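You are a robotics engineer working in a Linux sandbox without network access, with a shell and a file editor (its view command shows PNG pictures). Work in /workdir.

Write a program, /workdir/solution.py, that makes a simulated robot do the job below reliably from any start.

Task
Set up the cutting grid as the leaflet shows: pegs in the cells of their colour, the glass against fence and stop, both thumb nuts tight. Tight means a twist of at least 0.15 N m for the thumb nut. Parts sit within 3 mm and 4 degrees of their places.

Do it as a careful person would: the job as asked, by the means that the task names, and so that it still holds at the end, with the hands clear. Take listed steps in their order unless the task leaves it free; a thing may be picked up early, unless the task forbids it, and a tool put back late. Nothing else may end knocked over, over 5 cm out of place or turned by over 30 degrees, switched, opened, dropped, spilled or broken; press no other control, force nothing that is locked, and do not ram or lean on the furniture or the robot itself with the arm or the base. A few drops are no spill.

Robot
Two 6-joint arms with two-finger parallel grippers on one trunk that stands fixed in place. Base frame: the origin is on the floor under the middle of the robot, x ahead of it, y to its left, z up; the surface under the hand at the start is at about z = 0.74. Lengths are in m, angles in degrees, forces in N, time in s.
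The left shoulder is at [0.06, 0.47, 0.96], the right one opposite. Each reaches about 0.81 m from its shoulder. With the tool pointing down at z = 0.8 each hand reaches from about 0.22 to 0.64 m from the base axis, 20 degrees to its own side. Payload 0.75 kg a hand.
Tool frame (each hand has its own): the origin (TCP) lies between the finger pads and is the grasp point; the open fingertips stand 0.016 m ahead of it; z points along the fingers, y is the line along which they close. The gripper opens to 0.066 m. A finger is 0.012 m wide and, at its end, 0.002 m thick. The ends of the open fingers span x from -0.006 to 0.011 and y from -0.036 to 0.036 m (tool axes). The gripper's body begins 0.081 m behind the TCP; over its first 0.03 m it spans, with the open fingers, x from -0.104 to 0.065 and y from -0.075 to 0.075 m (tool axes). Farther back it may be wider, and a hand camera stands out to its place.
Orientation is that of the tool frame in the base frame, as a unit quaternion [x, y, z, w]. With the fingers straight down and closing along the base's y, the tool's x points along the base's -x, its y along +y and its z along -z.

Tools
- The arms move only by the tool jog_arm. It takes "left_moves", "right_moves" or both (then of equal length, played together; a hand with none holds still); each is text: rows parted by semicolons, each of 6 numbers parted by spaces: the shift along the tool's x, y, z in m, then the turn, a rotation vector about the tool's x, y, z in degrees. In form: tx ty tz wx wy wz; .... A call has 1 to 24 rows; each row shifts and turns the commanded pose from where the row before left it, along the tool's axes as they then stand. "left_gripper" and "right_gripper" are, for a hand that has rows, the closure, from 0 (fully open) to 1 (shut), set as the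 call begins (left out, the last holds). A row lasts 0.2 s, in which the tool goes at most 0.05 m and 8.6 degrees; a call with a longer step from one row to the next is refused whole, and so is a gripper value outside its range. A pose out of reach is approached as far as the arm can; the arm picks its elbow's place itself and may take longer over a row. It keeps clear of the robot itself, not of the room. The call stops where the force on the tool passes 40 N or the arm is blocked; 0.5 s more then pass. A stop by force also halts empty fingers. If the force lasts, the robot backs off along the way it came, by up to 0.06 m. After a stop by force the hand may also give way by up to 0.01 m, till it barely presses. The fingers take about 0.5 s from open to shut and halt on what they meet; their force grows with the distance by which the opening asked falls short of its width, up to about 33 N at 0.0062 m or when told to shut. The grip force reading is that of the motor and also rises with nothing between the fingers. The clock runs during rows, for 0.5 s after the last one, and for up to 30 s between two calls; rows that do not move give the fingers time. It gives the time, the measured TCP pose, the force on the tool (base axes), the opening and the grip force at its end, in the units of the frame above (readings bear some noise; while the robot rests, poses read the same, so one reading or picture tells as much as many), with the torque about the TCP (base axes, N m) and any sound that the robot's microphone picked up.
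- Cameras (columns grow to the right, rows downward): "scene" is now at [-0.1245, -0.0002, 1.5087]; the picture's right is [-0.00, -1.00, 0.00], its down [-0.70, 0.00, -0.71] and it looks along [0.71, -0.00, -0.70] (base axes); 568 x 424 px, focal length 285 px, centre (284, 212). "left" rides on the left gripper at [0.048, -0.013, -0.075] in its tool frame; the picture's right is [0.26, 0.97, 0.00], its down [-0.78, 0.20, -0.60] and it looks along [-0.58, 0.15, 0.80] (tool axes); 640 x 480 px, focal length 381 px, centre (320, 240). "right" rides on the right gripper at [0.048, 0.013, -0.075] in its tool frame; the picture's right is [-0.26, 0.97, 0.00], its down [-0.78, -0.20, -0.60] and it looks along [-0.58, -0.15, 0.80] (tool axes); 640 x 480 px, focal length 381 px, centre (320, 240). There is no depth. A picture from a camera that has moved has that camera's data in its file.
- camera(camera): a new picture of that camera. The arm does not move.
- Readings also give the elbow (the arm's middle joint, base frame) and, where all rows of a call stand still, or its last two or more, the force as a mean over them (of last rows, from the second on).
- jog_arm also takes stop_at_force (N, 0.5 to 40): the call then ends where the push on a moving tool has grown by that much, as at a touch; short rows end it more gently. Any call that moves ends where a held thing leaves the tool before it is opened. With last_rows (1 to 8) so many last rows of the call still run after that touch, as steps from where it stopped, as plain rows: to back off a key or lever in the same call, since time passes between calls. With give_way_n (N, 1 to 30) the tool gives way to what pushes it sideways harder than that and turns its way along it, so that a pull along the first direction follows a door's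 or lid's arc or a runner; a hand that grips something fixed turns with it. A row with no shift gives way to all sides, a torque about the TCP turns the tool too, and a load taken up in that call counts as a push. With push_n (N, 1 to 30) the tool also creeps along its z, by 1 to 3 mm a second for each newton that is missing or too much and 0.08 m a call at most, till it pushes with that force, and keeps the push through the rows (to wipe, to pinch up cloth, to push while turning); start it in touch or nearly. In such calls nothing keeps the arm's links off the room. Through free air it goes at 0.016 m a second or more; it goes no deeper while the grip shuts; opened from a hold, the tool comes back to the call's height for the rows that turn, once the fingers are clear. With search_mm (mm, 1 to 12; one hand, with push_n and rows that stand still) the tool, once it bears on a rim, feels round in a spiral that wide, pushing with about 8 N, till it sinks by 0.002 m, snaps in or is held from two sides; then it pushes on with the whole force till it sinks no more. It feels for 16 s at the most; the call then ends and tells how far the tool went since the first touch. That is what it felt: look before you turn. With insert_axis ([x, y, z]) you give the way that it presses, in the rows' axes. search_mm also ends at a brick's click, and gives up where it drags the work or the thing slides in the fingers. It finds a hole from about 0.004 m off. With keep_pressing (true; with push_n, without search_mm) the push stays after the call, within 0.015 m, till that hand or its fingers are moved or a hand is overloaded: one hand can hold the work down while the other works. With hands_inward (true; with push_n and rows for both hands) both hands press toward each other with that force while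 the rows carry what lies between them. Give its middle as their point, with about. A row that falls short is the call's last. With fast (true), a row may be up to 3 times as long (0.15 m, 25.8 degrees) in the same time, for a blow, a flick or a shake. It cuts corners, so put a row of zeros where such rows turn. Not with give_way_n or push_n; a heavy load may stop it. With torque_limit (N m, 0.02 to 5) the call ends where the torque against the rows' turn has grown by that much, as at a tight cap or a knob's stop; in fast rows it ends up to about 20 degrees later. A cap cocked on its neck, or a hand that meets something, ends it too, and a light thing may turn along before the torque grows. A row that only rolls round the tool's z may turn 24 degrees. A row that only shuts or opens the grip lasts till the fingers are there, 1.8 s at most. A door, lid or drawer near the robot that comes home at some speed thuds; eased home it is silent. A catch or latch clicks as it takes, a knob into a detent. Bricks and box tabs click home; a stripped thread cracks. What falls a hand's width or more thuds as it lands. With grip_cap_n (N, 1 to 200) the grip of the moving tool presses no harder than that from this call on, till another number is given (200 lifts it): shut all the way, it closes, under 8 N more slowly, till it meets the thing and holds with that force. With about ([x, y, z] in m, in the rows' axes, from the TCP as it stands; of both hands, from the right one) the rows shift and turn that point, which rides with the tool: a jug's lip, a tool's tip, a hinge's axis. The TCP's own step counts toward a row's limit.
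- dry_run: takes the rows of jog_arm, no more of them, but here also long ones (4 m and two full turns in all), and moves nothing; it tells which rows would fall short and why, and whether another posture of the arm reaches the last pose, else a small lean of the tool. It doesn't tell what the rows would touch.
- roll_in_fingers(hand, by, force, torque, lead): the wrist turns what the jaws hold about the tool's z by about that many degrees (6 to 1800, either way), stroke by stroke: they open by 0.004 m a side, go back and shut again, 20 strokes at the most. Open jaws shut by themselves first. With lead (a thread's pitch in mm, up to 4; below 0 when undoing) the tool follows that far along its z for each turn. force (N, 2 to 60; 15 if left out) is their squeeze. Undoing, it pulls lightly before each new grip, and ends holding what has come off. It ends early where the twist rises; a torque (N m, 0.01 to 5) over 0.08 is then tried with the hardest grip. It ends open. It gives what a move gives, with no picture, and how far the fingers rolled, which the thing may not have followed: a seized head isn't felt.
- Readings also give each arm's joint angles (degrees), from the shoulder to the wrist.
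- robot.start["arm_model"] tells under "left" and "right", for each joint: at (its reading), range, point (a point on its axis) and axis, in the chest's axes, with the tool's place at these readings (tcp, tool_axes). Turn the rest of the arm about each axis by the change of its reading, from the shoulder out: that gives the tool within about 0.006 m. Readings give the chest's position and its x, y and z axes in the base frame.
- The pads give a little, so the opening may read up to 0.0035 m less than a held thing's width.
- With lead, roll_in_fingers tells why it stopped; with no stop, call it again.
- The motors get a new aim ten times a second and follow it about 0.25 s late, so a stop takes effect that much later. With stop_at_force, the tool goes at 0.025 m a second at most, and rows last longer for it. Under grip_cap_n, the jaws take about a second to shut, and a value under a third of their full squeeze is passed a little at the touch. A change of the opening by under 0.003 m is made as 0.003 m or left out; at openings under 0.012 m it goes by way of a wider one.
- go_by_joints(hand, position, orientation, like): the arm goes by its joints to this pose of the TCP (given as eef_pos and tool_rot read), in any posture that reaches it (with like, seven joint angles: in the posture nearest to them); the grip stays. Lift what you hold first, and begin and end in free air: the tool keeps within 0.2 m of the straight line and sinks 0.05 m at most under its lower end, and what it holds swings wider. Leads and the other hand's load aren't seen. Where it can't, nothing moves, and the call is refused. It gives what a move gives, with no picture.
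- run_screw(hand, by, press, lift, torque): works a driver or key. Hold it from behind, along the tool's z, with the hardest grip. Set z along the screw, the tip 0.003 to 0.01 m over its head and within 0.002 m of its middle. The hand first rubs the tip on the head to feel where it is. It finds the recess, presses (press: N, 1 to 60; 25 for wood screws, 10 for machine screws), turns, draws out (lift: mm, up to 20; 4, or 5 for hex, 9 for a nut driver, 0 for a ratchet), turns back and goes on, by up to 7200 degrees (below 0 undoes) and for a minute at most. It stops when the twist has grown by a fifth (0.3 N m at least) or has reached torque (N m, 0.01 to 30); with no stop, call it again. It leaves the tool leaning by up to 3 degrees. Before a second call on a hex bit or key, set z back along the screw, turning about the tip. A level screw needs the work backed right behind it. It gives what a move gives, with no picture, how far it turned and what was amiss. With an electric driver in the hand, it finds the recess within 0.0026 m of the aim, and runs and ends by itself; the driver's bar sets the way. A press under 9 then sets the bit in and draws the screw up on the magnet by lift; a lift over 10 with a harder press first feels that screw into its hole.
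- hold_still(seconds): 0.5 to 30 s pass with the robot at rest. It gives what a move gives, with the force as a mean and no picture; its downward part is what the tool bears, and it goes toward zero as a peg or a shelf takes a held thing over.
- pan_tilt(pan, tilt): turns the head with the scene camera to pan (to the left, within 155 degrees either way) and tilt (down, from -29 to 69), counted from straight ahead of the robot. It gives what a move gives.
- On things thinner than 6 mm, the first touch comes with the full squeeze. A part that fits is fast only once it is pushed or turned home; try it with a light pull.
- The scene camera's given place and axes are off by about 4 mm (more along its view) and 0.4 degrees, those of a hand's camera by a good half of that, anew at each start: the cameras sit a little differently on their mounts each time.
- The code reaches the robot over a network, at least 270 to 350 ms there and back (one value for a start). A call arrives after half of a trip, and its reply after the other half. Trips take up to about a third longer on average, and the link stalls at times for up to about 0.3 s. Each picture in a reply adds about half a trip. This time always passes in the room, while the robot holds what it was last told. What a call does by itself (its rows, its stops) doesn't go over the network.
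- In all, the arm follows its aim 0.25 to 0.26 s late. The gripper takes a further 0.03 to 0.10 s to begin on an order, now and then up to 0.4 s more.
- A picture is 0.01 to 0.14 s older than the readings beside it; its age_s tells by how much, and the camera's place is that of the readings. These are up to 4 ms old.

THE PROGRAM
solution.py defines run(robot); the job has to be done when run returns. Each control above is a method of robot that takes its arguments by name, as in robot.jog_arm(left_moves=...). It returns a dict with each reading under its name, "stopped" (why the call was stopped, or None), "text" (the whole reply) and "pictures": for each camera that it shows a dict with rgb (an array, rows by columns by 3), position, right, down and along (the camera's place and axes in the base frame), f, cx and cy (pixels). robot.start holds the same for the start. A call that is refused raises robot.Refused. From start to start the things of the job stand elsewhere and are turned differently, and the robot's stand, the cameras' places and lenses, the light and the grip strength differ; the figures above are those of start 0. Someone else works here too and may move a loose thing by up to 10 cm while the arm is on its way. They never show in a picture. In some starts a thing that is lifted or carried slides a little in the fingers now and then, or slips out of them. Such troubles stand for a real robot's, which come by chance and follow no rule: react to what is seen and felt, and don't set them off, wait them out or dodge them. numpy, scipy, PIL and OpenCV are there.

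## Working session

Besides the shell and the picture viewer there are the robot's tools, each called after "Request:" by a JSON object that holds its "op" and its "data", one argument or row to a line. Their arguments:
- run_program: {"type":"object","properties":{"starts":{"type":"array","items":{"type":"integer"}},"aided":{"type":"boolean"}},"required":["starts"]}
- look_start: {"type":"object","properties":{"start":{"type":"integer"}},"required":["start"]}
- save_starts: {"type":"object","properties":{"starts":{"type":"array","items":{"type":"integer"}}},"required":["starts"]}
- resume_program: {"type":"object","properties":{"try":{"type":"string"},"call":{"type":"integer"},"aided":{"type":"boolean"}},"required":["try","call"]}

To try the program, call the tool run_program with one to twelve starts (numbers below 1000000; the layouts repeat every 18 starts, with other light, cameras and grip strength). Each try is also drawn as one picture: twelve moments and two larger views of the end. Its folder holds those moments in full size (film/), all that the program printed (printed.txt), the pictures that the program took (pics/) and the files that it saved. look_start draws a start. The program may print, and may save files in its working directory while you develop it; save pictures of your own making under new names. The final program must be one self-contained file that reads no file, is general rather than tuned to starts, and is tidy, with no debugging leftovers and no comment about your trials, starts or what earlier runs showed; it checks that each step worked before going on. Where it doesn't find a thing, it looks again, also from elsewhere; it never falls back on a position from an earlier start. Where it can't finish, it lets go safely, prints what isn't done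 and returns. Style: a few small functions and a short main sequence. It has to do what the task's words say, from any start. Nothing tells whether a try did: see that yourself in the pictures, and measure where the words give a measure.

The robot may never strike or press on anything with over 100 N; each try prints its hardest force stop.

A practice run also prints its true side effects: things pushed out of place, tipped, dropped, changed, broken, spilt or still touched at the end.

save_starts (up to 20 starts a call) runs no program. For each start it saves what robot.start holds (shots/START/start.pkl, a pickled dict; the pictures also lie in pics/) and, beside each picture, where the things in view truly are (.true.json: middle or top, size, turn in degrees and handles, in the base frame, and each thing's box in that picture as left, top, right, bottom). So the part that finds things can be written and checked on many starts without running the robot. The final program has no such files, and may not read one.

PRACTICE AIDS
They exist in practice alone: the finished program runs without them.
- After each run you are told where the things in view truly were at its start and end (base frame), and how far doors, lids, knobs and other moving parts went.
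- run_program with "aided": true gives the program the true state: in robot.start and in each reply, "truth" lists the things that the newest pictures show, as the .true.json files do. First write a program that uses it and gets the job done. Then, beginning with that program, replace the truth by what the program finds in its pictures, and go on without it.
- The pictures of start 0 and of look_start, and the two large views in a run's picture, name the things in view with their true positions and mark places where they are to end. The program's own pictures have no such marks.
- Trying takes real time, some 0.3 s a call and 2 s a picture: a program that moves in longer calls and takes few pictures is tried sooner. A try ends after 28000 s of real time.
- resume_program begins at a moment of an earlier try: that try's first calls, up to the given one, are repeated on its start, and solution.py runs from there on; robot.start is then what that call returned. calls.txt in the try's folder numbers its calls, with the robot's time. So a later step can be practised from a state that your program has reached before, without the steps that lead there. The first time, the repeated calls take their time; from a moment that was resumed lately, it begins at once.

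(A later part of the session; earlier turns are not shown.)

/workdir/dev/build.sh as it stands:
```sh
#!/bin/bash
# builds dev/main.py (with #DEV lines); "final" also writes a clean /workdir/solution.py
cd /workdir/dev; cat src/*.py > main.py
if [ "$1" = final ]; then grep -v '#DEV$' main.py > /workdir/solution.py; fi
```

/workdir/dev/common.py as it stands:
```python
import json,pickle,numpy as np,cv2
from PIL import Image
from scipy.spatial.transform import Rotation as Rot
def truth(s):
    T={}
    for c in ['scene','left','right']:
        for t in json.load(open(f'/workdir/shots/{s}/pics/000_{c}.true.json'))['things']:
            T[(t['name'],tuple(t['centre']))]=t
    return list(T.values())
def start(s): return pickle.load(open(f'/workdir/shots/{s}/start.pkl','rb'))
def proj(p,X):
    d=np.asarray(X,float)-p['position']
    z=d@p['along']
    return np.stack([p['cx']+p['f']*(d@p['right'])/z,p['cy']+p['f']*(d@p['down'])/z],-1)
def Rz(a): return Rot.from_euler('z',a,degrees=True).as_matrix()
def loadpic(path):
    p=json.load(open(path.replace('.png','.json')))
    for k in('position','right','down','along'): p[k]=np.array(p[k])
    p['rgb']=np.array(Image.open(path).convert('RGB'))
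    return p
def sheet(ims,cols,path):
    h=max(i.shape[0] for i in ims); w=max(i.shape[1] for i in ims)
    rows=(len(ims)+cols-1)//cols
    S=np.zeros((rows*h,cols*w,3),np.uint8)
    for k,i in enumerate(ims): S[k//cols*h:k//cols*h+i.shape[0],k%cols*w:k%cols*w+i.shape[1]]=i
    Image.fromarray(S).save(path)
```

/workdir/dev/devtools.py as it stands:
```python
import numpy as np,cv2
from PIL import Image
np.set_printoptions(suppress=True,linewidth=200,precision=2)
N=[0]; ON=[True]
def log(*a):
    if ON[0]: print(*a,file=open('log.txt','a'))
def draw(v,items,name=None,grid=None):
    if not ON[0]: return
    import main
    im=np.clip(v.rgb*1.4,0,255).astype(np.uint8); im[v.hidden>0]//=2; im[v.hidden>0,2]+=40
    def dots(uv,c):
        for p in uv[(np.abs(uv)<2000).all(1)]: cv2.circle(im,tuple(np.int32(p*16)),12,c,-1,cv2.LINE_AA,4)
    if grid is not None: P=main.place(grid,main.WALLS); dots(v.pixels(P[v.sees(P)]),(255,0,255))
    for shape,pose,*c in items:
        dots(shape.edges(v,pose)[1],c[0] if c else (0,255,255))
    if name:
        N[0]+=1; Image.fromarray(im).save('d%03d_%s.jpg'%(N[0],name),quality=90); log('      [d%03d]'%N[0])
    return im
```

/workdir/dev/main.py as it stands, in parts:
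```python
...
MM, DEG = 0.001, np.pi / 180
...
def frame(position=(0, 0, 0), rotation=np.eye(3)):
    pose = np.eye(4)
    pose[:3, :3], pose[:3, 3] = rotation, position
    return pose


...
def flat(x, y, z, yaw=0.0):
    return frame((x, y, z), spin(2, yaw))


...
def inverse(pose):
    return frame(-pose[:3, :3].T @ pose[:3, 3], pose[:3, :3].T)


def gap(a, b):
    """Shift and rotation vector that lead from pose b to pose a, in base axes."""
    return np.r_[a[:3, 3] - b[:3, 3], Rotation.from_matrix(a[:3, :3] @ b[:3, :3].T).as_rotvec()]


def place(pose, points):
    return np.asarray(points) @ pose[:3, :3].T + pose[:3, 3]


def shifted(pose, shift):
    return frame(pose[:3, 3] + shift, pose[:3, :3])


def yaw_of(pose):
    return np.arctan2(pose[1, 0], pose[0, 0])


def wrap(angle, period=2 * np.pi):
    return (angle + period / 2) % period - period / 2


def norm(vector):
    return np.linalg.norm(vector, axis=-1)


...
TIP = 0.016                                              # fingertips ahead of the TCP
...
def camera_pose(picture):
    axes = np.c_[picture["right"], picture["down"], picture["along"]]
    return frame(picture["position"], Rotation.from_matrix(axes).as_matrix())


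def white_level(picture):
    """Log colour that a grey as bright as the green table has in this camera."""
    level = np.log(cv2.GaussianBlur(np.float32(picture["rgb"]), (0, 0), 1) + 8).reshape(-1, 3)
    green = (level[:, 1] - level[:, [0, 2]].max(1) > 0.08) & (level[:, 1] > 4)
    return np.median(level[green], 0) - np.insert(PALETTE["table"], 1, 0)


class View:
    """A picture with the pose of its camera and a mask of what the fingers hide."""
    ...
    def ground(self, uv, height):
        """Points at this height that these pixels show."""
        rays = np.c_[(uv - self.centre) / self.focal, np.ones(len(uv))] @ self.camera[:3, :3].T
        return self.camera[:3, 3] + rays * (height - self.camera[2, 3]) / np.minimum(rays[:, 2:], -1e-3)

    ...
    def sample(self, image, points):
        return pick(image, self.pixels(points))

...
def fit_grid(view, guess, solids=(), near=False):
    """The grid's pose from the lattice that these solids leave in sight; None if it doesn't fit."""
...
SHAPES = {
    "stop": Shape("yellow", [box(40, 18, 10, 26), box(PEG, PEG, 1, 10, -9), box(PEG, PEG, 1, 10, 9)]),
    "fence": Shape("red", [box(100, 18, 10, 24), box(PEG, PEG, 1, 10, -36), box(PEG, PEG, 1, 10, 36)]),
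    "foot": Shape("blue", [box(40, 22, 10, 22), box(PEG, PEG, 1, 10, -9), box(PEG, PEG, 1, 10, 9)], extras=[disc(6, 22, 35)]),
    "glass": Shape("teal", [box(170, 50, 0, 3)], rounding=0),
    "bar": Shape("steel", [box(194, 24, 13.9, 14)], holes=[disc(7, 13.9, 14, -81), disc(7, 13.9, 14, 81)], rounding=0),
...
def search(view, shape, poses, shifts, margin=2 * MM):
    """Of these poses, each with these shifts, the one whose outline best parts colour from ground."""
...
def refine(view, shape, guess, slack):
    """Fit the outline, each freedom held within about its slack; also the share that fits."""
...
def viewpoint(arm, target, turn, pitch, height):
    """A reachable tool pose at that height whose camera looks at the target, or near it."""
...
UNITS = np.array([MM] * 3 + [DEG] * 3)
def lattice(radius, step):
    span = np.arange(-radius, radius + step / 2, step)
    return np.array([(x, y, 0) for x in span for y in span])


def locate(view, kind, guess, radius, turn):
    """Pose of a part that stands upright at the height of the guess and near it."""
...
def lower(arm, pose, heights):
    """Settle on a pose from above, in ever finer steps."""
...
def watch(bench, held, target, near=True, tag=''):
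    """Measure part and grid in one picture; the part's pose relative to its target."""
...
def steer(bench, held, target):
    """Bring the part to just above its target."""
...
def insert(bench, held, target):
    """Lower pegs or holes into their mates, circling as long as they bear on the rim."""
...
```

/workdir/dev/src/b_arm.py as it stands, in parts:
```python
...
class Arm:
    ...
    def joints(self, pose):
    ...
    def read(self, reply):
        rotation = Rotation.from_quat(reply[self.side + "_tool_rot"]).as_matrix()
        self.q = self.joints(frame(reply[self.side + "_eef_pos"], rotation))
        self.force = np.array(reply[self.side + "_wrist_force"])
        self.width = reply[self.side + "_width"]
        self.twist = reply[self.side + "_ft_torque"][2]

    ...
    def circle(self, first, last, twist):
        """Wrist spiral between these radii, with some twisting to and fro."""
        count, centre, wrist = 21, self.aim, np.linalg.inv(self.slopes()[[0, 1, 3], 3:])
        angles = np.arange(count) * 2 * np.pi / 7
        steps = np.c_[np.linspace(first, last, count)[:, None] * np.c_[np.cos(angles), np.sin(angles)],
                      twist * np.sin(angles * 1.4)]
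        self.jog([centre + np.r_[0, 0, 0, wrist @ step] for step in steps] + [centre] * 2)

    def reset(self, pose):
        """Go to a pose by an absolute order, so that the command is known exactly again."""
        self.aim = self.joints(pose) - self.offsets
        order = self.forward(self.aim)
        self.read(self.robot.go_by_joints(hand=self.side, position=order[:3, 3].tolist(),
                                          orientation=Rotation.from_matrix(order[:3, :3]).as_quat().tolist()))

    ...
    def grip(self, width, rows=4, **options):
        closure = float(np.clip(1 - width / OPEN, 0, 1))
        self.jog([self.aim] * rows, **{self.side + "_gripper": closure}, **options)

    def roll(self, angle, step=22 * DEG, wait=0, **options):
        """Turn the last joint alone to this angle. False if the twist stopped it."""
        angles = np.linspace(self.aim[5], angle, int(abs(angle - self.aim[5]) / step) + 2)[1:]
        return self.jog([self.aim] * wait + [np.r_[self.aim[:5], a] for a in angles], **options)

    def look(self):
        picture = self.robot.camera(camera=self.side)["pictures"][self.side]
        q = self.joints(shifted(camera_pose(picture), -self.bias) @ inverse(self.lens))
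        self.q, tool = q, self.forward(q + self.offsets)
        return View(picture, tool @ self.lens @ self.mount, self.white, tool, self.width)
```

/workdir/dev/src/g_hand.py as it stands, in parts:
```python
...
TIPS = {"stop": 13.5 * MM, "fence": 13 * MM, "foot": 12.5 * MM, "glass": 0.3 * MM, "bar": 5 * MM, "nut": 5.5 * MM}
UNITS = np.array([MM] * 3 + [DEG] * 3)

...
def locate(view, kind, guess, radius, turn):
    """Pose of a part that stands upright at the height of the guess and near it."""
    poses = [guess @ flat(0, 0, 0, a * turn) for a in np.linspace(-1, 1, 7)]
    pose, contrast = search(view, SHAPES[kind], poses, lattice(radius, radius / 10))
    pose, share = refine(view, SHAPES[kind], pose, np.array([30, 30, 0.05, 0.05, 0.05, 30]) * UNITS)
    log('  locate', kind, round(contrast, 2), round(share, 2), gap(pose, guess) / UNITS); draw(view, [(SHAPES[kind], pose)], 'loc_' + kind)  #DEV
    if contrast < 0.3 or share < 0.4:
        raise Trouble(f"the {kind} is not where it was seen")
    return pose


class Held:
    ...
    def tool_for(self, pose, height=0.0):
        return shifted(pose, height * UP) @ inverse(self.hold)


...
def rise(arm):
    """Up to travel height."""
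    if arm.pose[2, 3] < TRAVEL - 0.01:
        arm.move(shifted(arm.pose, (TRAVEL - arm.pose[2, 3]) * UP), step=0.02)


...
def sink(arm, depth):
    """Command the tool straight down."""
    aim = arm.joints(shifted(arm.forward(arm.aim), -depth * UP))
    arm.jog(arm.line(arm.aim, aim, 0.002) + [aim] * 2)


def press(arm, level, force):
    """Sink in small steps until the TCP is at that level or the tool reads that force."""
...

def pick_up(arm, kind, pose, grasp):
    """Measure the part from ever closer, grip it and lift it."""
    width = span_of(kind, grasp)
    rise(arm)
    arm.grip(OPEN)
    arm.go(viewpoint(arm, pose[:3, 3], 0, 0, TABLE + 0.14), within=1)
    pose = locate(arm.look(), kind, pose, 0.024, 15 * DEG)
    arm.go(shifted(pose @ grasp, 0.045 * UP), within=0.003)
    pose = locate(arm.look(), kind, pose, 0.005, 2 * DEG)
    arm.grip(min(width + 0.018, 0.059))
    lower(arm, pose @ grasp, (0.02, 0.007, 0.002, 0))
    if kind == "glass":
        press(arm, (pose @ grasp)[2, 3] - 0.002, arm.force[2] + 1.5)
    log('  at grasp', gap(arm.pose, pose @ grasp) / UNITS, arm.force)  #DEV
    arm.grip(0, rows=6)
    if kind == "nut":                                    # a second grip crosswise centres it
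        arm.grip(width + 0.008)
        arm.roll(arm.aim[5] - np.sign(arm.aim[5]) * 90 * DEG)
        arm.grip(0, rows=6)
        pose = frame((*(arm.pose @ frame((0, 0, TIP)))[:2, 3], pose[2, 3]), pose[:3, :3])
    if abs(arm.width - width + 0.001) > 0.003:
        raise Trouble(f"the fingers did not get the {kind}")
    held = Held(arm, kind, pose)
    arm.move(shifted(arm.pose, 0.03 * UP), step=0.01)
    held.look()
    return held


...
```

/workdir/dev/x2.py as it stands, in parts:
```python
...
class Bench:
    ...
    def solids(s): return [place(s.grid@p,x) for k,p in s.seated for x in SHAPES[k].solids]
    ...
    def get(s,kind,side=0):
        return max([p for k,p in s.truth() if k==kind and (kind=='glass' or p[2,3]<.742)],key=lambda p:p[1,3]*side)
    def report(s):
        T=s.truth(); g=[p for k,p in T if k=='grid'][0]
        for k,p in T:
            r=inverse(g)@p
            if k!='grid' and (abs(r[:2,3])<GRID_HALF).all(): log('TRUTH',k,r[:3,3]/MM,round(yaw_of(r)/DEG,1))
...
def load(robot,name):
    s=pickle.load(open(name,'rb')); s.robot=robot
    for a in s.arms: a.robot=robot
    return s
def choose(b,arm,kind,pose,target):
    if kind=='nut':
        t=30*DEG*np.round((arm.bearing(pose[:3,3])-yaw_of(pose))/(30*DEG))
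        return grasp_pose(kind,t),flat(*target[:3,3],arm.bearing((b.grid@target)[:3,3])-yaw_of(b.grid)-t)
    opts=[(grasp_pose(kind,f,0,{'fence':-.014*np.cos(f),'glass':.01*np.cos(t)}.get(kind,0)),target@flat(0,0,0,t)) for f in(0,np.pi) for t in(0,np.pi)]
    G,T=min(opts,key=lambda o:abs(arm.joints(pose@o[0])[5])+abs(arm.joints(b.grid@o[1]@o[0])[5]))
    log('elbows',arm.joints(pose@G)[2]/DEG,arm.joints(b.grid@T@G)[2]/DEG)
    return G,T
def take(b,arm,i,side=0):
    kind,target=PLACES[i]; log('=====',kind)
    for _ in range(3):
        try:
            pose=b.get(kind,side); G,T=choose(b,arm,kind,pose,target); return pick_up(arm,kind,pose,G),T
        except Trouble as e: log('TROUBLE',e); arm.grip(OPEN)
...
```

Request:
{"op": "resume_program", "data": {
  "try": "027_start4",
  "call": 375,
  "aided": true
}}

```text
start 4: the program crashed; ended at 765 s after 34 calls; force stops 0; side effects: cg nut1 is still touched; picture: runs/029_start4/film.png
truly, at the start (base frame, m): waffle cutting grid middle [0.402, -0.096, 0.748], turned -94.0 degrees; squaring fence middle [0.443, 0.325, 0.752], turned 139.0 degrees; glass stop middle [0.46, 0.143, 0.753], turned -167.0 degrees; bar foot middle [0.37, 0.182, 0.757], turned -91.0 degrees; bar foot middle [0.31, -0.416, 0.757], turned -27.0 degrees; long teal glass strip middle [0.556, 0.21, 0.759], turned -90.0 degrees; guide bar middle [0.54, -0.361, 0.747], turned 28.0 degrees; thumb nut middle [0.433, -0.283, 0.748], turned -176.0 degrees; thumb nut middle [0.326, -0.297, 0.748], turned 140.0 degrees; strip rest middle [0.556, 0.21, 0.749], turned -90.0 degrees
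truly, at the end (base frame, m): waffle cutting grid middle [0.371, -0.064, 0.748], turned -92.0 degrees; squaring fence middle [0.328, 0.018, 0.758], turned 88.0 degrees; glass stop middle [0.374, 0.053, 0.759], turned -92.0 degrees; bar foot middle [0.29, -0.062, 0.763], turned -91.0 degrees; bar foot middle [0.452, -0.066, 0.763], turned 89.0 degrees; long teal glass strip middle [0.556, 0.208, 0.759], turned -91.0 degrees; guide bar middle [0.37, -0.064, 0.767], turned 89.0 degrees; thumb nut middle [0.433, -0.283, 0.748], turned -176.0 degrees; thumb nut middle [0.291, -0.06, 0.789], turned 91.0 degrees; strip rest middle [0.556, 0.209, 0.749], turned -90.0 degrees
Traceback (most recent call last):
  File "solution.py", line 13, in run
    watch(b,held,T,tag='on'); state('on')
                              ~~~~~^^^^^^
  File "solution.py", line 10, in state
    log(tag,r['t'],'miss',gap(inverse(b.grid@T)@held.pose,np.eye(4))/UNITS,'F',arm.force,'tw',arm.twist,arm.width,'q6',round(arm.q[5]/DEG,1),round(arm.aim[5]/DEG,1),[(t['centre'],t['yaw']) for t in r['truth'] if ('nut' in t['name'] and t['centre'][2]>.76) or 'waffle' in t['name'] or 'guide' in t['name']])
            ~^^^^^
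KeyError: 't'
```

```bash
cd /workdir/dev; W=300 ./lg 029
```

```text
===== nut
  locate nut 0.54 0.69 [-10.08  -3.33   0.     0.     0.    -5.4 ]
  locate nut 0.98 0.8 [ 0.23 -0.31  0.   -0.   -0.   -2.35]
  at grasp [-1.27 -0.71 -1.22 -0.02  0.3  -0.06] [-0.1  0.5  4.9]
  gripped nut 0.0255 [0.   0.48 0.   0.   0.   0.  ] end 8.519042192026973
  in hand nut 0.0255 -0.04
  in hand nut 0.0255 0.42
   grid fit 253 253 misfit 0.0 [-0.2 -0.  -0.   0.1  0.3  0. ]
  wide miss [-1.11  0.4  32.01 -0.09  0.06  0.25] [ -5.9 -12.1   0.8]
  in hand nut 0.0255 1.22
   grid fit 159 161 misfit 0.0 [ 0.2  0.1 -0.3  0.   0.   0. ]
  hover miss [ 2.33  1.25  8.34  0.04 -0.26  0.13] [1.2 2.7 2.5]
  in hand nut 0.0255 1.53
   grid fit 197 197 misfit 0.0 [-0.   0.   0.3 -0.  -0.   0. ]
  low miss [-0.62  0.33  2.77 -0.26  0.44  0.13] [1.8 0.8 3.6]
  in hand nut 0.0255 1.39
   grid fit 182 182 misfit 0.0 [-0.1 -0.  -0.1  0.  -0.  -0. ]
  low miss [-1.02  0.71  1.43 -0.18  0.58  0.13] [-1.9 -3.9  3.5]
  in hand nut 0.0255 1.55
   grid fit 148 149 misfit 0.0 [-0.2  0.   0.1 -0.   0.   0. ]
  low miss [-0.17  0.23  1.1  -0.34  0.38 -0.17] [-0.2 -1.2  2.2]
   press 5.9 [ 0.2 -0.9  5. ]
  in hand nut 0.0255 1.51
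   grid fit 186 186 misfit 0.0 [ 0.2 -0.1 -0.   0.  -0.  -0. ]
  on miss [ 0.43 -0.11  5.9  -0.4   0.25 -0.22] [ 0.2 -0.9  5. ]
```

```bash
cd /workdir/dev; sed -i "s/log(tag,r\['t'\],/log(tag,/" ../solution.py; python - <<'E'
from common import *
ims=[np.array(Image.open(f'/workdir/runs/029_start4/{n}.jpg')) for n in ('d002_loc_nut','d003_grip_nut','d004_wide_nut','d009_on_nut')]
sheet([cv2.resize(i[60:300,180:440],None,fx=1.8,fy=1.8) for i in ims],4,'v.png')
E
```

```text
(no output)
```

View /workdir/dev/v.png

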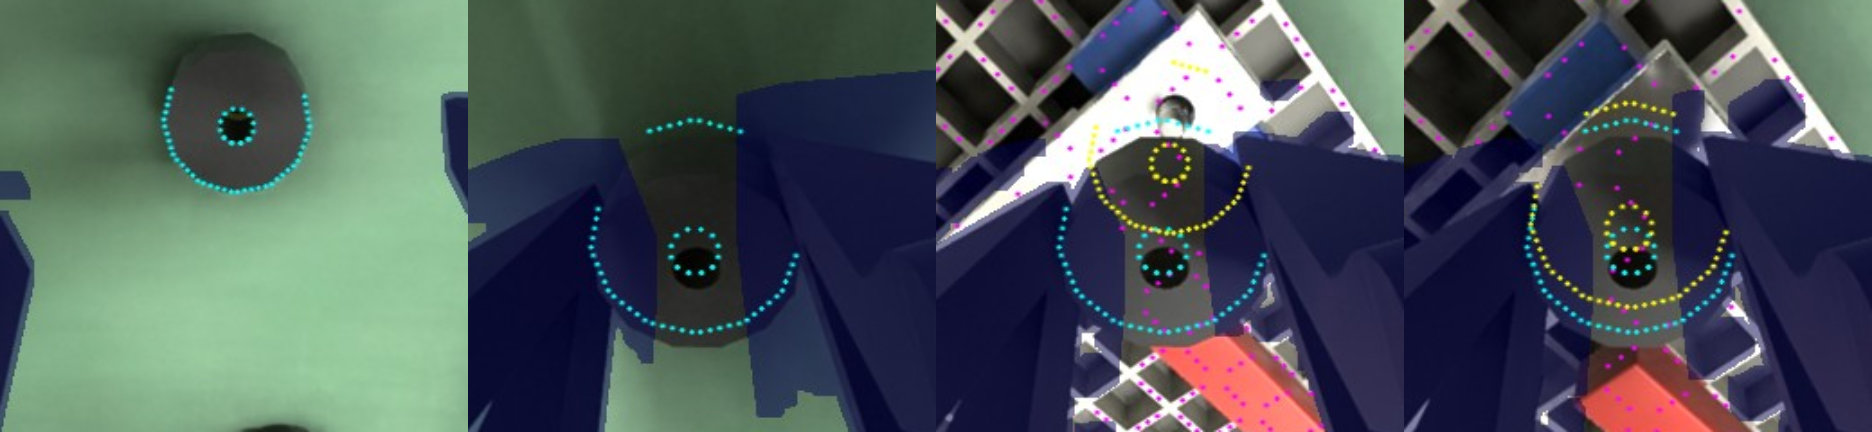

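Request:
{"op": "resume_program", "data": {
  "try": "027_start4",
  "call": 375,
  "aided": true
}}

```text
start 4: the program crashed; ended at 749 s after 21 calls; force stops 0; side effects: cg nut1 is still touched; picture: runs/030_start4/film.png
truly, at the start (base frame, m): waffle cutting grid middle [0.402, -0.096, 0.748], turned -94.0 degrees; squaring fence middle [0.443, 0.325, 0.752], turned 139.0 degrees; glass stop middle [0.46, 0.143, 0.753], turned -167.0 degrees; bar foot middle [0.37, 0.182, 0.757], turned -91.0 degrees; bar foot middle [0.31, -0.416, 0.757], turned -27.0 degrees; long teal glass strip middle [0.556, 0.21, 0.759], turned -90.0 degrees; guide bar middle [0.54, -0.361, 0.747], turned 28.0 degrees; thumb nut middle [0.433, -0.283, 0.748], turned -176.0 degrees; thumb nut middle [0.326, -0.297, 0.748], turned 140.0 degrees; strip rest middle [0.556, 0.21, 0.749], turned -90.0 degrees
truly, at the end (base frame, m): waffle cutting grid middle [0.371, -0.064, 0.748], turned -92.0 degrees; squaring fence middle [0.328, 0.018, 0.758], turned 88.0 degrees; glass stop middle [0.374, 0.053, 0.759], turned -92.0 degrees; bar foot middle [0.29, -0.062, 0.763], turned -91.0 degrees; long teal glass strip middle [0.556, 0.208, 0.759], turned -91.0 degrees; guide bar middle [0.37, -0.064, 0.767], turned 89.0 degrees; thumb nut middle [0.433, -0.283, 0.748], turned -176.0 degrees; thumb nut middle [0.292, -0.06, 0.822], turned 90.0 degrees; strip rest middle [0.556, 0.209, 0.749], turned -90.0 degrees
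Traceback (most recent call last):
  File "solution.py", line 11, in run
    steer(b,held,T@flat(0,0,.007))
    ~~~~~^^^^^^^^^^^^^^^^^^^^^^^^^
  File "/workdir/dev/main.py", line 817, in steer
    watch(bench, held, target, near=False, tag='wide')
    ~~~~~^^^^^^^^^^^^^^^^^^^^^^^^^^^^^^^^^^^^^^^^^^^^^
  File "/workdir/dev/main.py", line 801, in watch
    view = held.look()
  File "/workdir/dev/main.py", line 661, in look
    raise Trouble(f"the {self.kind} has slipped in the fingers")
main.Trouble: the nut has slipped in the fingers
```

```bash
cd /workdir/dev; W=300 ./lg 030 | tail -n +18
```

```text
(no output)
```

```bash
cd /workdir/dev; W=300 ./lg 030; cut -c1-200 ../runs/030_start4/jog.txt; python - <<'E'
from common import *
import glob
ims=[np.array(Image.open(f)) for f in sorted(glob.glob('/workdir/runs/030_start4/d0*.jpg'))]
sheet([cv2.resize(i[60:300,180:440],None,fx=1.8,fy=1.8) for i in ims],4,'v.png')
E
```

```text
===== nut
  locate nut 0.54 0.7 [-10.08  -3.07  -0.    -0.     0.    -5.75]
  locate nut 0.99 0.89 [ 0.37 -0.59  0.    0.   -0.   -4.05]
  at grasp [-0.05  0.53 -0.08  0.05  0.05  0.14] [1.4 2.2 5.1]
  gripped nut 0.0267 [0.  0.6 0.  0.  0.  0. ] end 5.877969779074192
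  in hand nut 0.0267 -0.06
  in hand nut 0.0252 7.44
right 4 aim [-21.73 -14.7  113.11  -2.05  74.9  -21.04] lag [ 0.07 -0.54 -0.17  0.05 -0.25  0.09] [ 268.2 -560.5 1009.7] [-3.4  2.2 -3.7] -0.02 0.0658 {'right_gripper': 0.0} None []
right 20 aim [ 42.4   -4.7  131.99  -1.89  47.89  10.13] lag [ 0.21  0.29 -0.57 -0.01 -0.79  0.13] [ 219.5 -333.   882.4] [-3.6 -5.5  0.9] -0.08 0.0658 {} None []
right 8 aim [ 35.06  23.48 117.26  -2.05  34.47  21.81] lag [-0.01  0.09 -0.97 -0.14 -0.08  0.62] [ 316.2 -300.4  806.6] [-7.9 -4.4  3.3] 0.07 0.0658 {} None []
right 4 aim [ 35.06  23.48 117.26  -2.05  34.47  21.81] lag [ 0.19 -0.04 -0.74 -0.41  0.03  0.68] [ 318.  -299.9  806.7] [-8.  -3.8  1.6] 0.07 0.0447 {'right_gripper': 0.3174860130894862} None []
right 7 aim [ 35.24  27.82 118.23  -2.38  29.56  25.72] lag [ 0.16  0.05 -0.07 -0.01 -0.19  0.11] [ 319.7 -299.1  782.9] [2.  1.1 4.9] -0.03 0.0447 {} None []
right 5 aim [ 35.24  30.16 118.88  -1.89  27.06  25.72] lag [ 0.15 -0.08  0.2   0.1  -0.75  0.26] [ 315.8 -300.8  768.5] [1.3 1.4 6.1] 0.03 0.0447 {} None []
right 4 aim [ 35.24  31.1  118.88  -2.06  26.    26.05] lag [ 0.19 -0.05  0.11 -0.38 -0.43  0.77] [ 316.4 -300.   763.3] [1.7 2.  4.9] 0.06 0.0447 {} None []
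right 3 aim [ 35.24  31.43 118.88  -2.41  25.79  26.4 ] lag [ 0.15 -0.01 -0.02 -0.57 -0.12  1.04] [ 316.2 -300.1  761.4] [1.4 2.2 5.1] 0.05 0.0447 {} None []
right 6 aim [ 35.24  31.43 118.88  -2.41  25.79  26.4 ] lag [ 0.21 -0.08 -0.05 -0.69 -0.12  0.98] [ 315.9 -300.5  761. ] [-2.8 -0.2  7.5] 0.03 0.027 {'right_gripper': 1.0} None []
right 4 aim [ 35.24  31.43 118.88  -2.41  25.79  26.4 ] lag [ 0.26 -0.12 -0.07 -0.35 -0.03  0.83] [ 316.4 -301.2  760.7] [-0.1 -0.5  1.9] 0.04 0.0348 {'right_gripper': 0.4690011646046377} None []
right 5 aim [ 35.24  31.43 118.88  -2.41  25.79 -63.6 ] lag [ 0.21 -0.1  -0.22 -0.14  0.24 -0.26] [ 316.3 -301.4  760.4] [2.2 1.4 3.5] -0.02 0.0348 {} None []
right 6 aim [ 35.24  31.43 118.88  -2.41  25.79 -63.6 ] lag [ 0.29 -0.12 -0.25 -0.46  0.27  0.84] [ 316.  -301.4  760.2] [-0.1  1.   4.9] -0.04 0.0267 {'right_gripper': 1.0} None []
right 7 aim [ 35.24  23.62 117.84  -2.41  31.57 -63.6 ] lag [ 0.16 -1.7  -0.67 -0.35  0.08  0.82] [ 319.1 -298.8  795.4] [-0.4 -0.6 -7.5] 0.0 0.0267 {} None []
right 6 aim [ 35.24  16.17 115.8   -2.41  40.6  -63.6 ] lag [ 0.17 -1.53 -0.88  0.02  0.03  0.35] [ 320.1 -299.3  842.6] [-1.8 -0.6 -8.6] 0.04 0.0267 {} None []
right 18 aim [62.82 42.35 77.11 -1.88 55.95  2.19] lag [ 0.16  0.02 -1.36  0.27  0.48  0.28] [284.6 -65.1 834.2] [ -5.9 -12.9   0.1] 0.08 0.0252 {} None []
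```

View /workdir/dev/v.png

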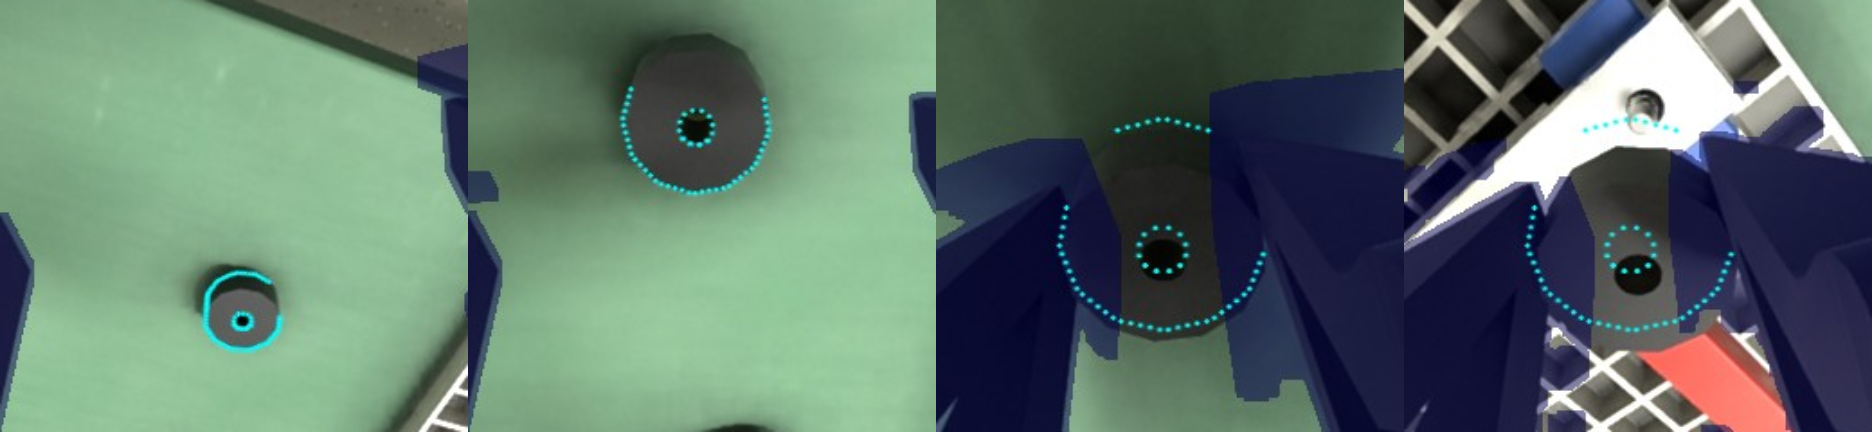

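```bash
cd /workdir/dev; ls ../runs/030_start4/pics | head -20; python - <<'E'
from common import *
import glob
from main import *
fs=sorted(glob.glob('/workdir/runs/030_start4/pics/*right.png')); print(fs)
p=loadpic(fs[-4]); 
cam=camera_pose(p)
# rectify on the plane z=0.756
v=View(p,cam,white_level(p))
c=v.ground(np.array([[306.,131.]]),.756)[0]
g=np.mgrid[-200:200,-200:200].transpose(1,2,0)*.0001
P=np.dstack([c[0]+g[...,1],c[1]-g[...,0],np.full((400,400),.756)])
im=np.clip(v.sample(np.float32(p['rgb']),P)*2.2,0,255).astype(np.uint8)
sheet([cv2.resize(im,None,fx=2,fy=2),cv2.resize(np.clip(p['rgb'][70:190,246:366]*2.2,0,255).astype(np.uint8),(800,800),interpolation=cv2.INTER_CUBIC)],2,'v.png')
E
```

```text
428_scene.json
428_scene.png
431_right.json
431_right.png
433_right.json
433_right.png
443_right.json
443_right.png
445_right.json
445_right.png
449_right.json
449_right.png
['/workdir/runs/030_start4/pics/431_right.png', '/workdir/runs/030_start4/pics/433_right.png', '/workdir/runs/030_start4/pics/443_right.png', '/workdir/runs/030_start4/pics/445_right.png', '/workdir/runs/030_start4/pics/449_right.png']
```

View /workdir/dev/v.png

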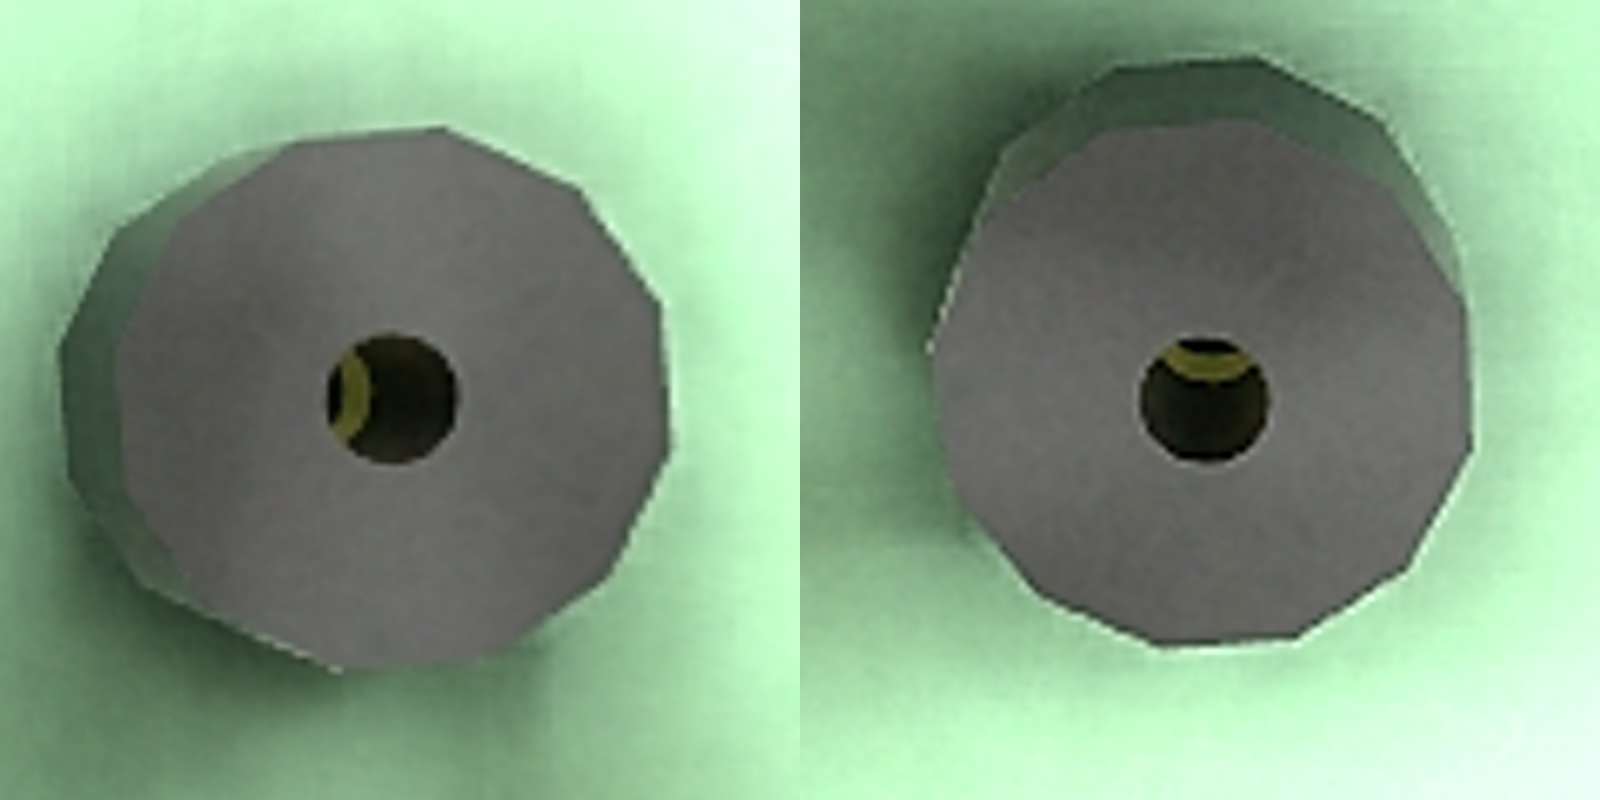

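```bash
cd /workdir/dev; cat > ../solution.py <<'E'
import sys; sys.path.insert(0,'/workdir/dev')
from x2 import *
def hole(arm):
    r=arm.robot.camera(camera='right')
    v=arm.look(); c=(arm.pose@frame((0,0,TIP)))[:3,3].copy(); c[2]=.756
    span=np.arange(-9,9,.1)*MM; P=np.array([[c+[x,y,0] for x in span] for y in span])
    L=v.sample(v.light,P); k=np.zeros((81,81),np.float32); cv2.circle(k,(40,40),40,1,-1); k/=k.sum(); k2=np.zeros((81,81),np.float32); cv2.circle(k2,(40,40),31,1,-1); k2/=k2.sum()
    s=cv2.filter2D(np.float32(L),-1,k-k2,borderType=cv2.BORDER_REPLICATE); j,i=np.unravel_index(s.argmax(),s.shape)
    draw(v,[],'h')
    t=min([t for t in r['truth'] if 'nut' in t['name']],key=lambda t:norm(t['centre']-c))
    return (place(inverse(arm.pose),P[j,i])/MM).round(1), (P[j,i,:2]/MM).round(1), round(wrap(yaw_of(arm.pose)-t['yaw']*DEG,30*DEG)/DEG,1), arm.width
def run(robot):
    b=load(robot,'/workdir/runs/027_start4/s3.pkl'); L,arm=b.arms
    kind='nut'; pose=b.get(kind,1); G,T=choose(b,arm,kind,pose,PLACES[7][1])
    arm.go(viewpoint(arm, pose[:3, 3], 0, 0, TABLE + 0.14), within=1)
    pose = locate(arm.look(), kind, pose, 0.024, 15 * DEG)
    arm.go(shifted(pose @ G, 0.045 * UP), within=0.003)
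    pose = locate(arm.look(), kind, pose, 0.005, 2 * DEG)
    arm.grip(.044); lower(arm, pose @ G, (0.02, 0.007, 0.002, 0))
    q=arm.aim[5]
    for k,(cap,ph) in enumerate([(200,0),(200,7),(200,15),(200,22),(8,0),(8,7),(8,15),(8,22),(16,0),(16,7),(16,15),(16,22)]):
        arm.roll(q-(k%2*90+ph)*DEG); log(cap,ph,'before',*hole(arm))
        arm.grip(0,rows=8,grip_cap_n=cap); log('       after',*hole(arm))
        arm.grip(0,rows=15); log('       later',*hole(arm))
        arm.grip(.042)
E
```

```text
(no output)
```

Request:
{"op": "resume_program", "data": {
  "try": "027_start4",
  "call": 375,
  "aided": true
}}

```text
start 4: the program ran to its end; ended at 895 s after 130 calls; force stops 0; side effects: none; picture: runs/031_start4/film.png
truly, at the start (base frame, m): waffle cutting grid middle [0.402, -0.096, 0.748], turned -94.0 degrees; squaring fence middle [0.443, 0.325, 0.752], turned 139.0 degrees; glass stop middle [0.46, 0.143, 0.753], turned -167.0 degrees; bar foot middle [0.37, 0.182, 0.757], turned -91.0 degrees; bar foot middle [0.31, -0.416, 0.757], turned -27.0 degrees; long teal glass strip middle [0.556, 0.21, 0.759], turned -90.0 degrees; guide bar middle [0.54, -0.361, 0.747], turned 28.0 degrees; thumb nut middle [0.433, -0.283, 0.748], turned -176.0 degrees; thumb nut middle [0.326, -0.297, 0.748], turned 140.0 degrees; strip rest middle [0.556, 0.21, 0.749], turned -90.0 degrees
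truly, at the end (base frame, m): waffle cutting grid middle [0.371, -0.064, 0.748], turned -92.0 degrees; squaring fence middle [0.328, 0.018, 0.758], turned 88.0 degrees; glass stop middle [0.374, 0.053, 0.759], turned -92.0 degrees; bar foot middle [0.29, -0.062, 0.763], turned -91.0 degrees; long teal glass strip middle [0.556, 0.208, 0.759], turned -91.0 degrees; guide bar middle [0.37, -0.064, 0.767], turned 89.0 degrees; thumb nut middle [0.429, -0.281, 0.748], turned -176.0 degrees; thumb nut middle [0.326, -0.297, 0.748], turned 140.0 degrees; cutting grid leaflet middle [0.757, 0.005, 0.873], turned -75.0 degrees
```

```bash
cd /workdir/dev; W=300 ./lg 031
```

```text
  locate nut 0.58 0.84 [-9.26 -4.46  0.   -0.    0.   11.03]
  locate nut 0.95 0.86 [ 0.11 -0.1   0.    0.   -0.    2.13]
200 0 before [ 0.4 -0.4  4. ] [ 423.5 -287.6] 13.4 0.0438
       after [ 0.3 -0.5  3.6] [ 423.6 -287.6] 13.4 0.027
       later [ 0.2 -0.4  3.6] [ 423.6 -287.4] 13.4 0.027
200 7 before [ 0.7 -0.4  3.5] [ 423.  -286.8] -9.8 0.042
       after [ 0.  -0.4  3.2] [ 422.5 -286.3] -8.7 0.0267
       later [ 0.  -0.4  3.2] [ 422.7 -286.3] -8.7 0.0267
200 15 before [-0.7 -0.7  2.8] [ 423.3 -286.6] -0.4 0.0418
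       after [-1.4 -0.4  2.5] [ 423.  -285.4] 2.6 0.0252
       later [-1.4 -0.4  2.4] [ 423.2 -285.4] 2.5 0.0252
200 22 before [-1.3 -2.5  2.1] [ 422.  -284.6] 9.0 0.0423
       after [-0.8 -0.8  1.8] [ 421.2 -285.8] 8.4 0.0252
       later [-0.8 -0.7  1.7] [ 421.1 -286. ] 8.4 0.0252
8 0 before [-0.9  0.2  1.3] [ 421.9 -286.6] -13.6 0.0423
       after [-0.7 -0.4  1.2] [ 422.  -286.5] -13.7 0.0275
       later [-0.6 -0.3  1.2] [ 421.9 -286.6] -13.7 0.0275
8 7 before [-0.5 -0.8  1.2] [ 421.1 -285.8] -7.0 0.0415
       after [-1.5 -0.4  1. ] [ 420.5 -285.9] -6.5 0.0267
       later [-1.6 -0.3  1. ] [ 420.4 -285.9] -6.5 0.0267
8 15 before [ 0.4 -0.2  0.9] [ 421.  -286.7] 1.8 0.0418
       after [ 0.4 -0.4  0.8] [ 421.1 -287. ] 2.6 0.0258
       later [ 0.4 -0.4  0.8] [ 421.3 -287.1] 2.5 0.0258
8 22 before [-1.7 -0.4  0.9] [ 420.1 -286.5] 9.0 0.0418
       after [-1.1 -0.7  0.7] [ 420.4 -286.2] 9.5 0.0255
       later [-1.1 -0.7  0.7] [ 420.2 -286.3] 9.5 0.0255
16 0 before [-0.5 -0.3  1. ] [ 421.  -286.9] -12.5 0.0415
       after [-0.4 -0.5  0.9] [ 421.2 -287.1] -12.5 0.027
       later [-0.2 -0.4  0.5] [ 421.4 -287.3] -12.5 0.027
16 7 before [-0.5 -0.6  1.2] [ 420.5 -286.3] -6.0 0.042
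       after [-2.6 -0.4  0.8] [ 418.9 -285.3] 3.4 0.0252
       later [-2.6 -0.4  0.8] [ 418.9 -285.3] 3.4 0.0252
16 15 before [-0.6  1.6  1. ] [ 419.4 -285.8] 11.8 0.0423
       after [-0.8 -0.6  0.6] [ 421.8 -286.6] 9.4 0.0252
       later [-0.7 -0.7  0.5] [ 421.8 -286.7] 9.4 0.0252
16 22 before [ 0.2 -1.1  1. ] [ 421.  -285.8] -13.7 0.0423
       after [-2.7 -0.5  1. ] [ 418.5 -285.8] 5.3 0.0252
       later [-2.8 -0.5  1. ] [ 419.  -285.7] 5.3 0.0252
```

```bash
cd /workdir/dev; cat > t17.py <<'E'
from common import *
import glob,devtools; devtools.ON[0]=False
from main import *
for run,i in (('030',0),('030',1),('031',0),('031',1),('028',1)):
    fs=sorted(glob.glob('/workdir/runs/%s_start4/pics/*right.png'%run)); p=loadpic(fs[i]); cam=camera_pose(p)
    v=View(p,cam,white_level(p),cam@frame((0,0,-1)))
    g=flat(.316,-.30,.74) if run!='031' else flat(.4235,-.287,.74)
    g,c=search(v,SHAPES['nut'],[g],lattice(.024,.0015))
    for sl in (30,120):
        out=[]
        for a in range(0,30,4):
            q,sh=refine(v,SHAPES['nut'],g@flat(0,0,0,a*DEG),np.array([30,30,.05,.05,.05,sl])*UNITS); out.append('%5.1f/%.2f'%(yaw_of(q)/DEG%30,sh))
        print(run,i,sl,*out)
E
python t17.py
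```

```text
030 0 30   0.0/0.00   4.0/0.00   8.0/0.00  12.0/0.00  16.0/0.00  20.0/0.00  24.0/0.00  28.0/0.00
030 0 120   0.0/0.00   4.0/0.00   8.0/0.00  12.0/0.00  16.0/0.00  20.0/0.00  24.0/0.00  28.0/0.00
030 1 30   0.0/0.00   4.0/0.00   8.0/0.00  12.0/0.00  16.0/0.00  20.0/0.00  24.0/0.00  28.0/0.00
030 1 120   0.0/0.00   4.0/0.00   8.0/0.00  12.0/0.00  16.0/0.00  20.0/0.00  24.0/0.00  28.0/0.00
031 0 30   0.0/0.00   4.0/0.00   8.0/0.00  12.0/0.00  16.0/0.00  20.0/0.00  24.0/0.00  28.0/0.00
031 0 120   0.0/0.00   4.0/0.00   8.0/0.00  12.0/0.00  16.0/0.00  20.0/0.00  24.0/0.00  28.0/0.00
031 1 30   0.0/0.00   4.0/0.00   8.0/0.00  12.0/0.00  16.0/0.00  20.0/0.00  24.0/0.00  28.0/0.00
031 1 120   0.0/0.00   4.0/0.00   8.0/0.00  12.0/0.00  16.0/0.00  20.0/0.00  24.0/0.00  28.0/0.00
028 1 30   0.0/0.00   4.0/0.00   8.0/0.00  12.0/0.00  16.0/0.00  20.0/0.00  24.0/0.00  28.0/0.00
028 1 120   0.0/0.00   4.0/0.00   8.0/0.00  12.0/0.00  16.0/0.00  20.0/0.00  24.0/0.00  28.0/0.00
```

```bash
cd /workdir/dev; df -h /workdir | tail -1; du -sh ../runs; cat >> common.py <<'E'
def replay(arm,path,width=.066):
    p=loadpic(path)
    class R:
        def camera(s,camera): return {'pictures':{camera:p}}
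    arm.robot=R(); arm.width=width; return arm.look()
E
cat > t17.py <<'E'
from common import *
import glob,devtools; devtools.ON[0]=False
from x2 import *
b=load(None,'/workdir/runs/027_start4/s3.pkl')
for run,i in (('030',0),('030',1),('031',0),('031',1),('028',1)):
    fs=sorted(glob.glob('/workdir/runs/%s_start4/pics/*right.png'%run)); v=replay(b.arms[1],fs[i])
    g=flat(.316,-.30,.74) if run!='031' else flat(.4235,-.287,.74)
    g,c=search(v,SHAPES['nut'],[g],lattice(.024,.0015))
    for sl in (30,120):
        out=[]
        for a in range(0,30,4):
            q,sh=refine(v,SHAPES['nut'],g@flat(0,0,0,a*DEG),np.array([30,30,.05,.05,.05,sl])*UNITS); out.append('%5.1f/%.2f'%(yaw_of(q)/DEG%30,sh))
        print(run,i,sl,*out)
E
python t17.py
```

```text
/dev/vda        252G  2.6G   79G   4% /
539M	../runs
030 0 30   1.0/0.71   4.1/0.68   7.1/0.70  10.9/0.71  15.3/0.71  20.0/0.80  24.8/0.80  29.2/0.73
030 0 120   3.7/0.68   4.2/0.68   4.7/0.70   5.2/0.70   6.0/0.70  26.9/0.79   2.9/0.70   3.4/0.68
030 1 30   2.0/0.94   4.0/0.90   5.9/0.92   9.9/0.91  15.8/0.74  20.6/0.78  25.6/0.88   0.3/0.92
030 1 120   3.8/0.90   4.0/0.90   4.1/0.90   4.3/0.90  15.7/0.74   3.2/0.90   3.4/0.88   3.7/0.90
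031 0 30  29.7/0.83   4.4/0.79   9.2/0.82  13.4/0.81  16.2/0.82  19.5/0.77  23.2/0.74  27.8/0.79
031 0 120  27.6/0.82   7.3/0.76  14.0/0.79  16.2/0.82  16.8/0.80  17.6/0.82  18.6/0.74  20.0/0.79
031 1 30  29.1/0.76   4.6/0.80   9.5/0.86  14.2/0.86  16.7/0.86  18.8/0.88  21.7/0.84  26.3/0.82
031 1 120  20.9/0.86  12.0/0.88  16.8/0.86  17.0/0.86  17.2/0.88  17.6/0.88  18.2/0.88  18.5/0.88
028 1 30   2.0/0.94   4.1/0.94   5.8/0.94   9.9/0.95  15.9/0.76  20.7/0.82  26.3/0.86   0.6/0.94
028 1 120   3.9/0.96   4.2/0.94   4.5/0.94   4.6/0.94   8.6/0.96   3.3/0.94   3.5/0.94   3.8/0.96
```

```bash
cd /workdir/dev; python - <<'E'
p='src/g_hand.py'; s=open(p).read()
a=s.index('    if kind == "nut":                                    # a second'); b=s.index('    if abs(arm.width - width')
s=s[:a]+'''    if kind == "nut":
        centre_nut(arm)
        pose = frame((*(arm.pose @ frame((0, 0, TIP)))[:2, 3], pose[2, 3]), pose[:3, :3])
'''+s[b:]
s=s.replace('''def pick_up(''','''def centre_nut(arm):
    """Grip the nut crosswise until two grips in a row have met its flats, which centres it."""
    for _ in range(4):
        on_flats = arm.width > FLATS
        arm.grip(0.036)
        arm.roll(arm.aim[5] - np.sign(arm.aim[5]) * (90 if on_flats else 105) * DEG)
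        arm.grip(0, rows=6)
        log('  cross grip', on_flats, arm.width)  #DEV
        if on_flats and arm.width > FLATS:
            return


def pick_up(''')
s=s.replace('UNITS = np','FLATS = 0.0262                                           # a nut gripped off its flats reads narrower\nUNITS = np')
s=s.replace('0.05, 0.05, 0.05, 30]','0.05, 0.05, 0.05, 300]')
open(p,'w').write(s)
E
cat > ../solution.py <<'E'
import sys; sys.path.insert(0,'/workdir/dev')
from x2 import *
def run(robot):
    b=load(robot,'/workdir/runs/027_start4/s3.pkl'); L,R=b.arms
    held,T=take(b,R,7,-1)
    arm=R
    T=T@flat(0,0,0,arm.joints(held.tool_for(b.grid@T))[5])
    def state(tag):
        r=robot.camera(camera='right'); 
        log(tag,'miss',gap(inverse(b.grid@T)@held.pose,np.eye(4))[:3]/MM,'F',arm.force,'tw',arm.twist,arm.width,'q6',round(arm.q[5]/DEG,1),round(arm.aim[5]/DEG,1),*[(t['centre'],t['yaw']) for t in r['truth'] if ('nut' in t['name'] and t['centre'][2]>.76) or 'waffle' in t['name'] or 'guide' in t['name']])
    steer(b,held,T@flat(0,0,.007))
    press(arm,held.tool_for(b.grid@T)[2,3],min(max(arm.force[2],2),5)+2.5)
    watch(b,held,T,tag='on'); state('on')
    log('hold',held.hold[:3,3]/MM)
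    arm.roll(-120*DEG); state('back')
    arm.roll(120*DEG); state('first')
    for k in range(14):
        arm.grip(.036,rows=3); arm.roll(-120*DEG); state('open')
        if k==0: sink(arm,.002); state('sunk')
        arm.grip(0,rows=4)
        ok=arm.roll(120*DEG,step=(22 if k<7 else 8)*DEG,torque_limit=.25); state('stroke %d %s'%(k,ok))
        if not ok: break
    arm.grip(.04,rows=4); state('released')
    v=arm.look(); g=fit_grid(v,b.grid,b.solids(),True); draw(v,[(SHAPES['nut'],b.grid@T)],'rolled',g)
    arm.reset(arm.pose); rise(arm); b.report()
E
./build.sh
```

```text
(no output)
```

Request:
{"op": "resume_program", "data": {
  "try": "027_start4",
  "call": 375,
  "aided": true
}}

```text
start 4: the program ran to its end; ended at 971 s after 140 calls; force stops 0; side effects: none; picture: runs/032_start4/film.png
truly, at the start (base frame, m): waffle cutting grid middle [0.402, -0.096, 0.748], turned -94.0 degrees; squaring fence middle [0.443, 0.325, 0.752], turned 139.0 degrees; glass stop middle [0.46, 0.143, 0.753], turned -167.0 degrees; bar foot middle [0.37, 0.182, 0.757], turned -91.0 degrees; bar foot middle [0.31, -0.416, 0.757], turned -27.0 degrees; long teal glass strip middle [0.556, 0.21, 0.759], turned -90.0 degrees; guide bar middle [0.54, -0.361, 0.747], turned 28.0 degrees; thumb nut middle [0.433, -0.283, 0.748], turned -176.0 degrees; thumb nut middle [0.326, -0.297, 0.748], turned 140.0 degrees; strip rest middle [0.556, 0.21, 0.749], turned -90.0 degrees
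truly, at the end (base frame, m): waffle cutting grid middle [0.348, -0.085, 0.748], turned -86.0 degrees; squaring fence middle [0.297, -0.008, 0.758], turned 94.0 degrees; glass stop middle [0.339, 0.031, 0.759], turned -85.0 degrees; long teal glass strip middle [0.556, 0.208, 0.759], turned -91.0 degrees; guide bar middle [0.348, -0.086, 0.767], turned 95.0 degrees; thumb nut middle [0.433, -0.283, 0.748], turned -176.0 degrees; thumb nut middle [0.267, -0.092, 0.788], turned -3.0 degrees
```

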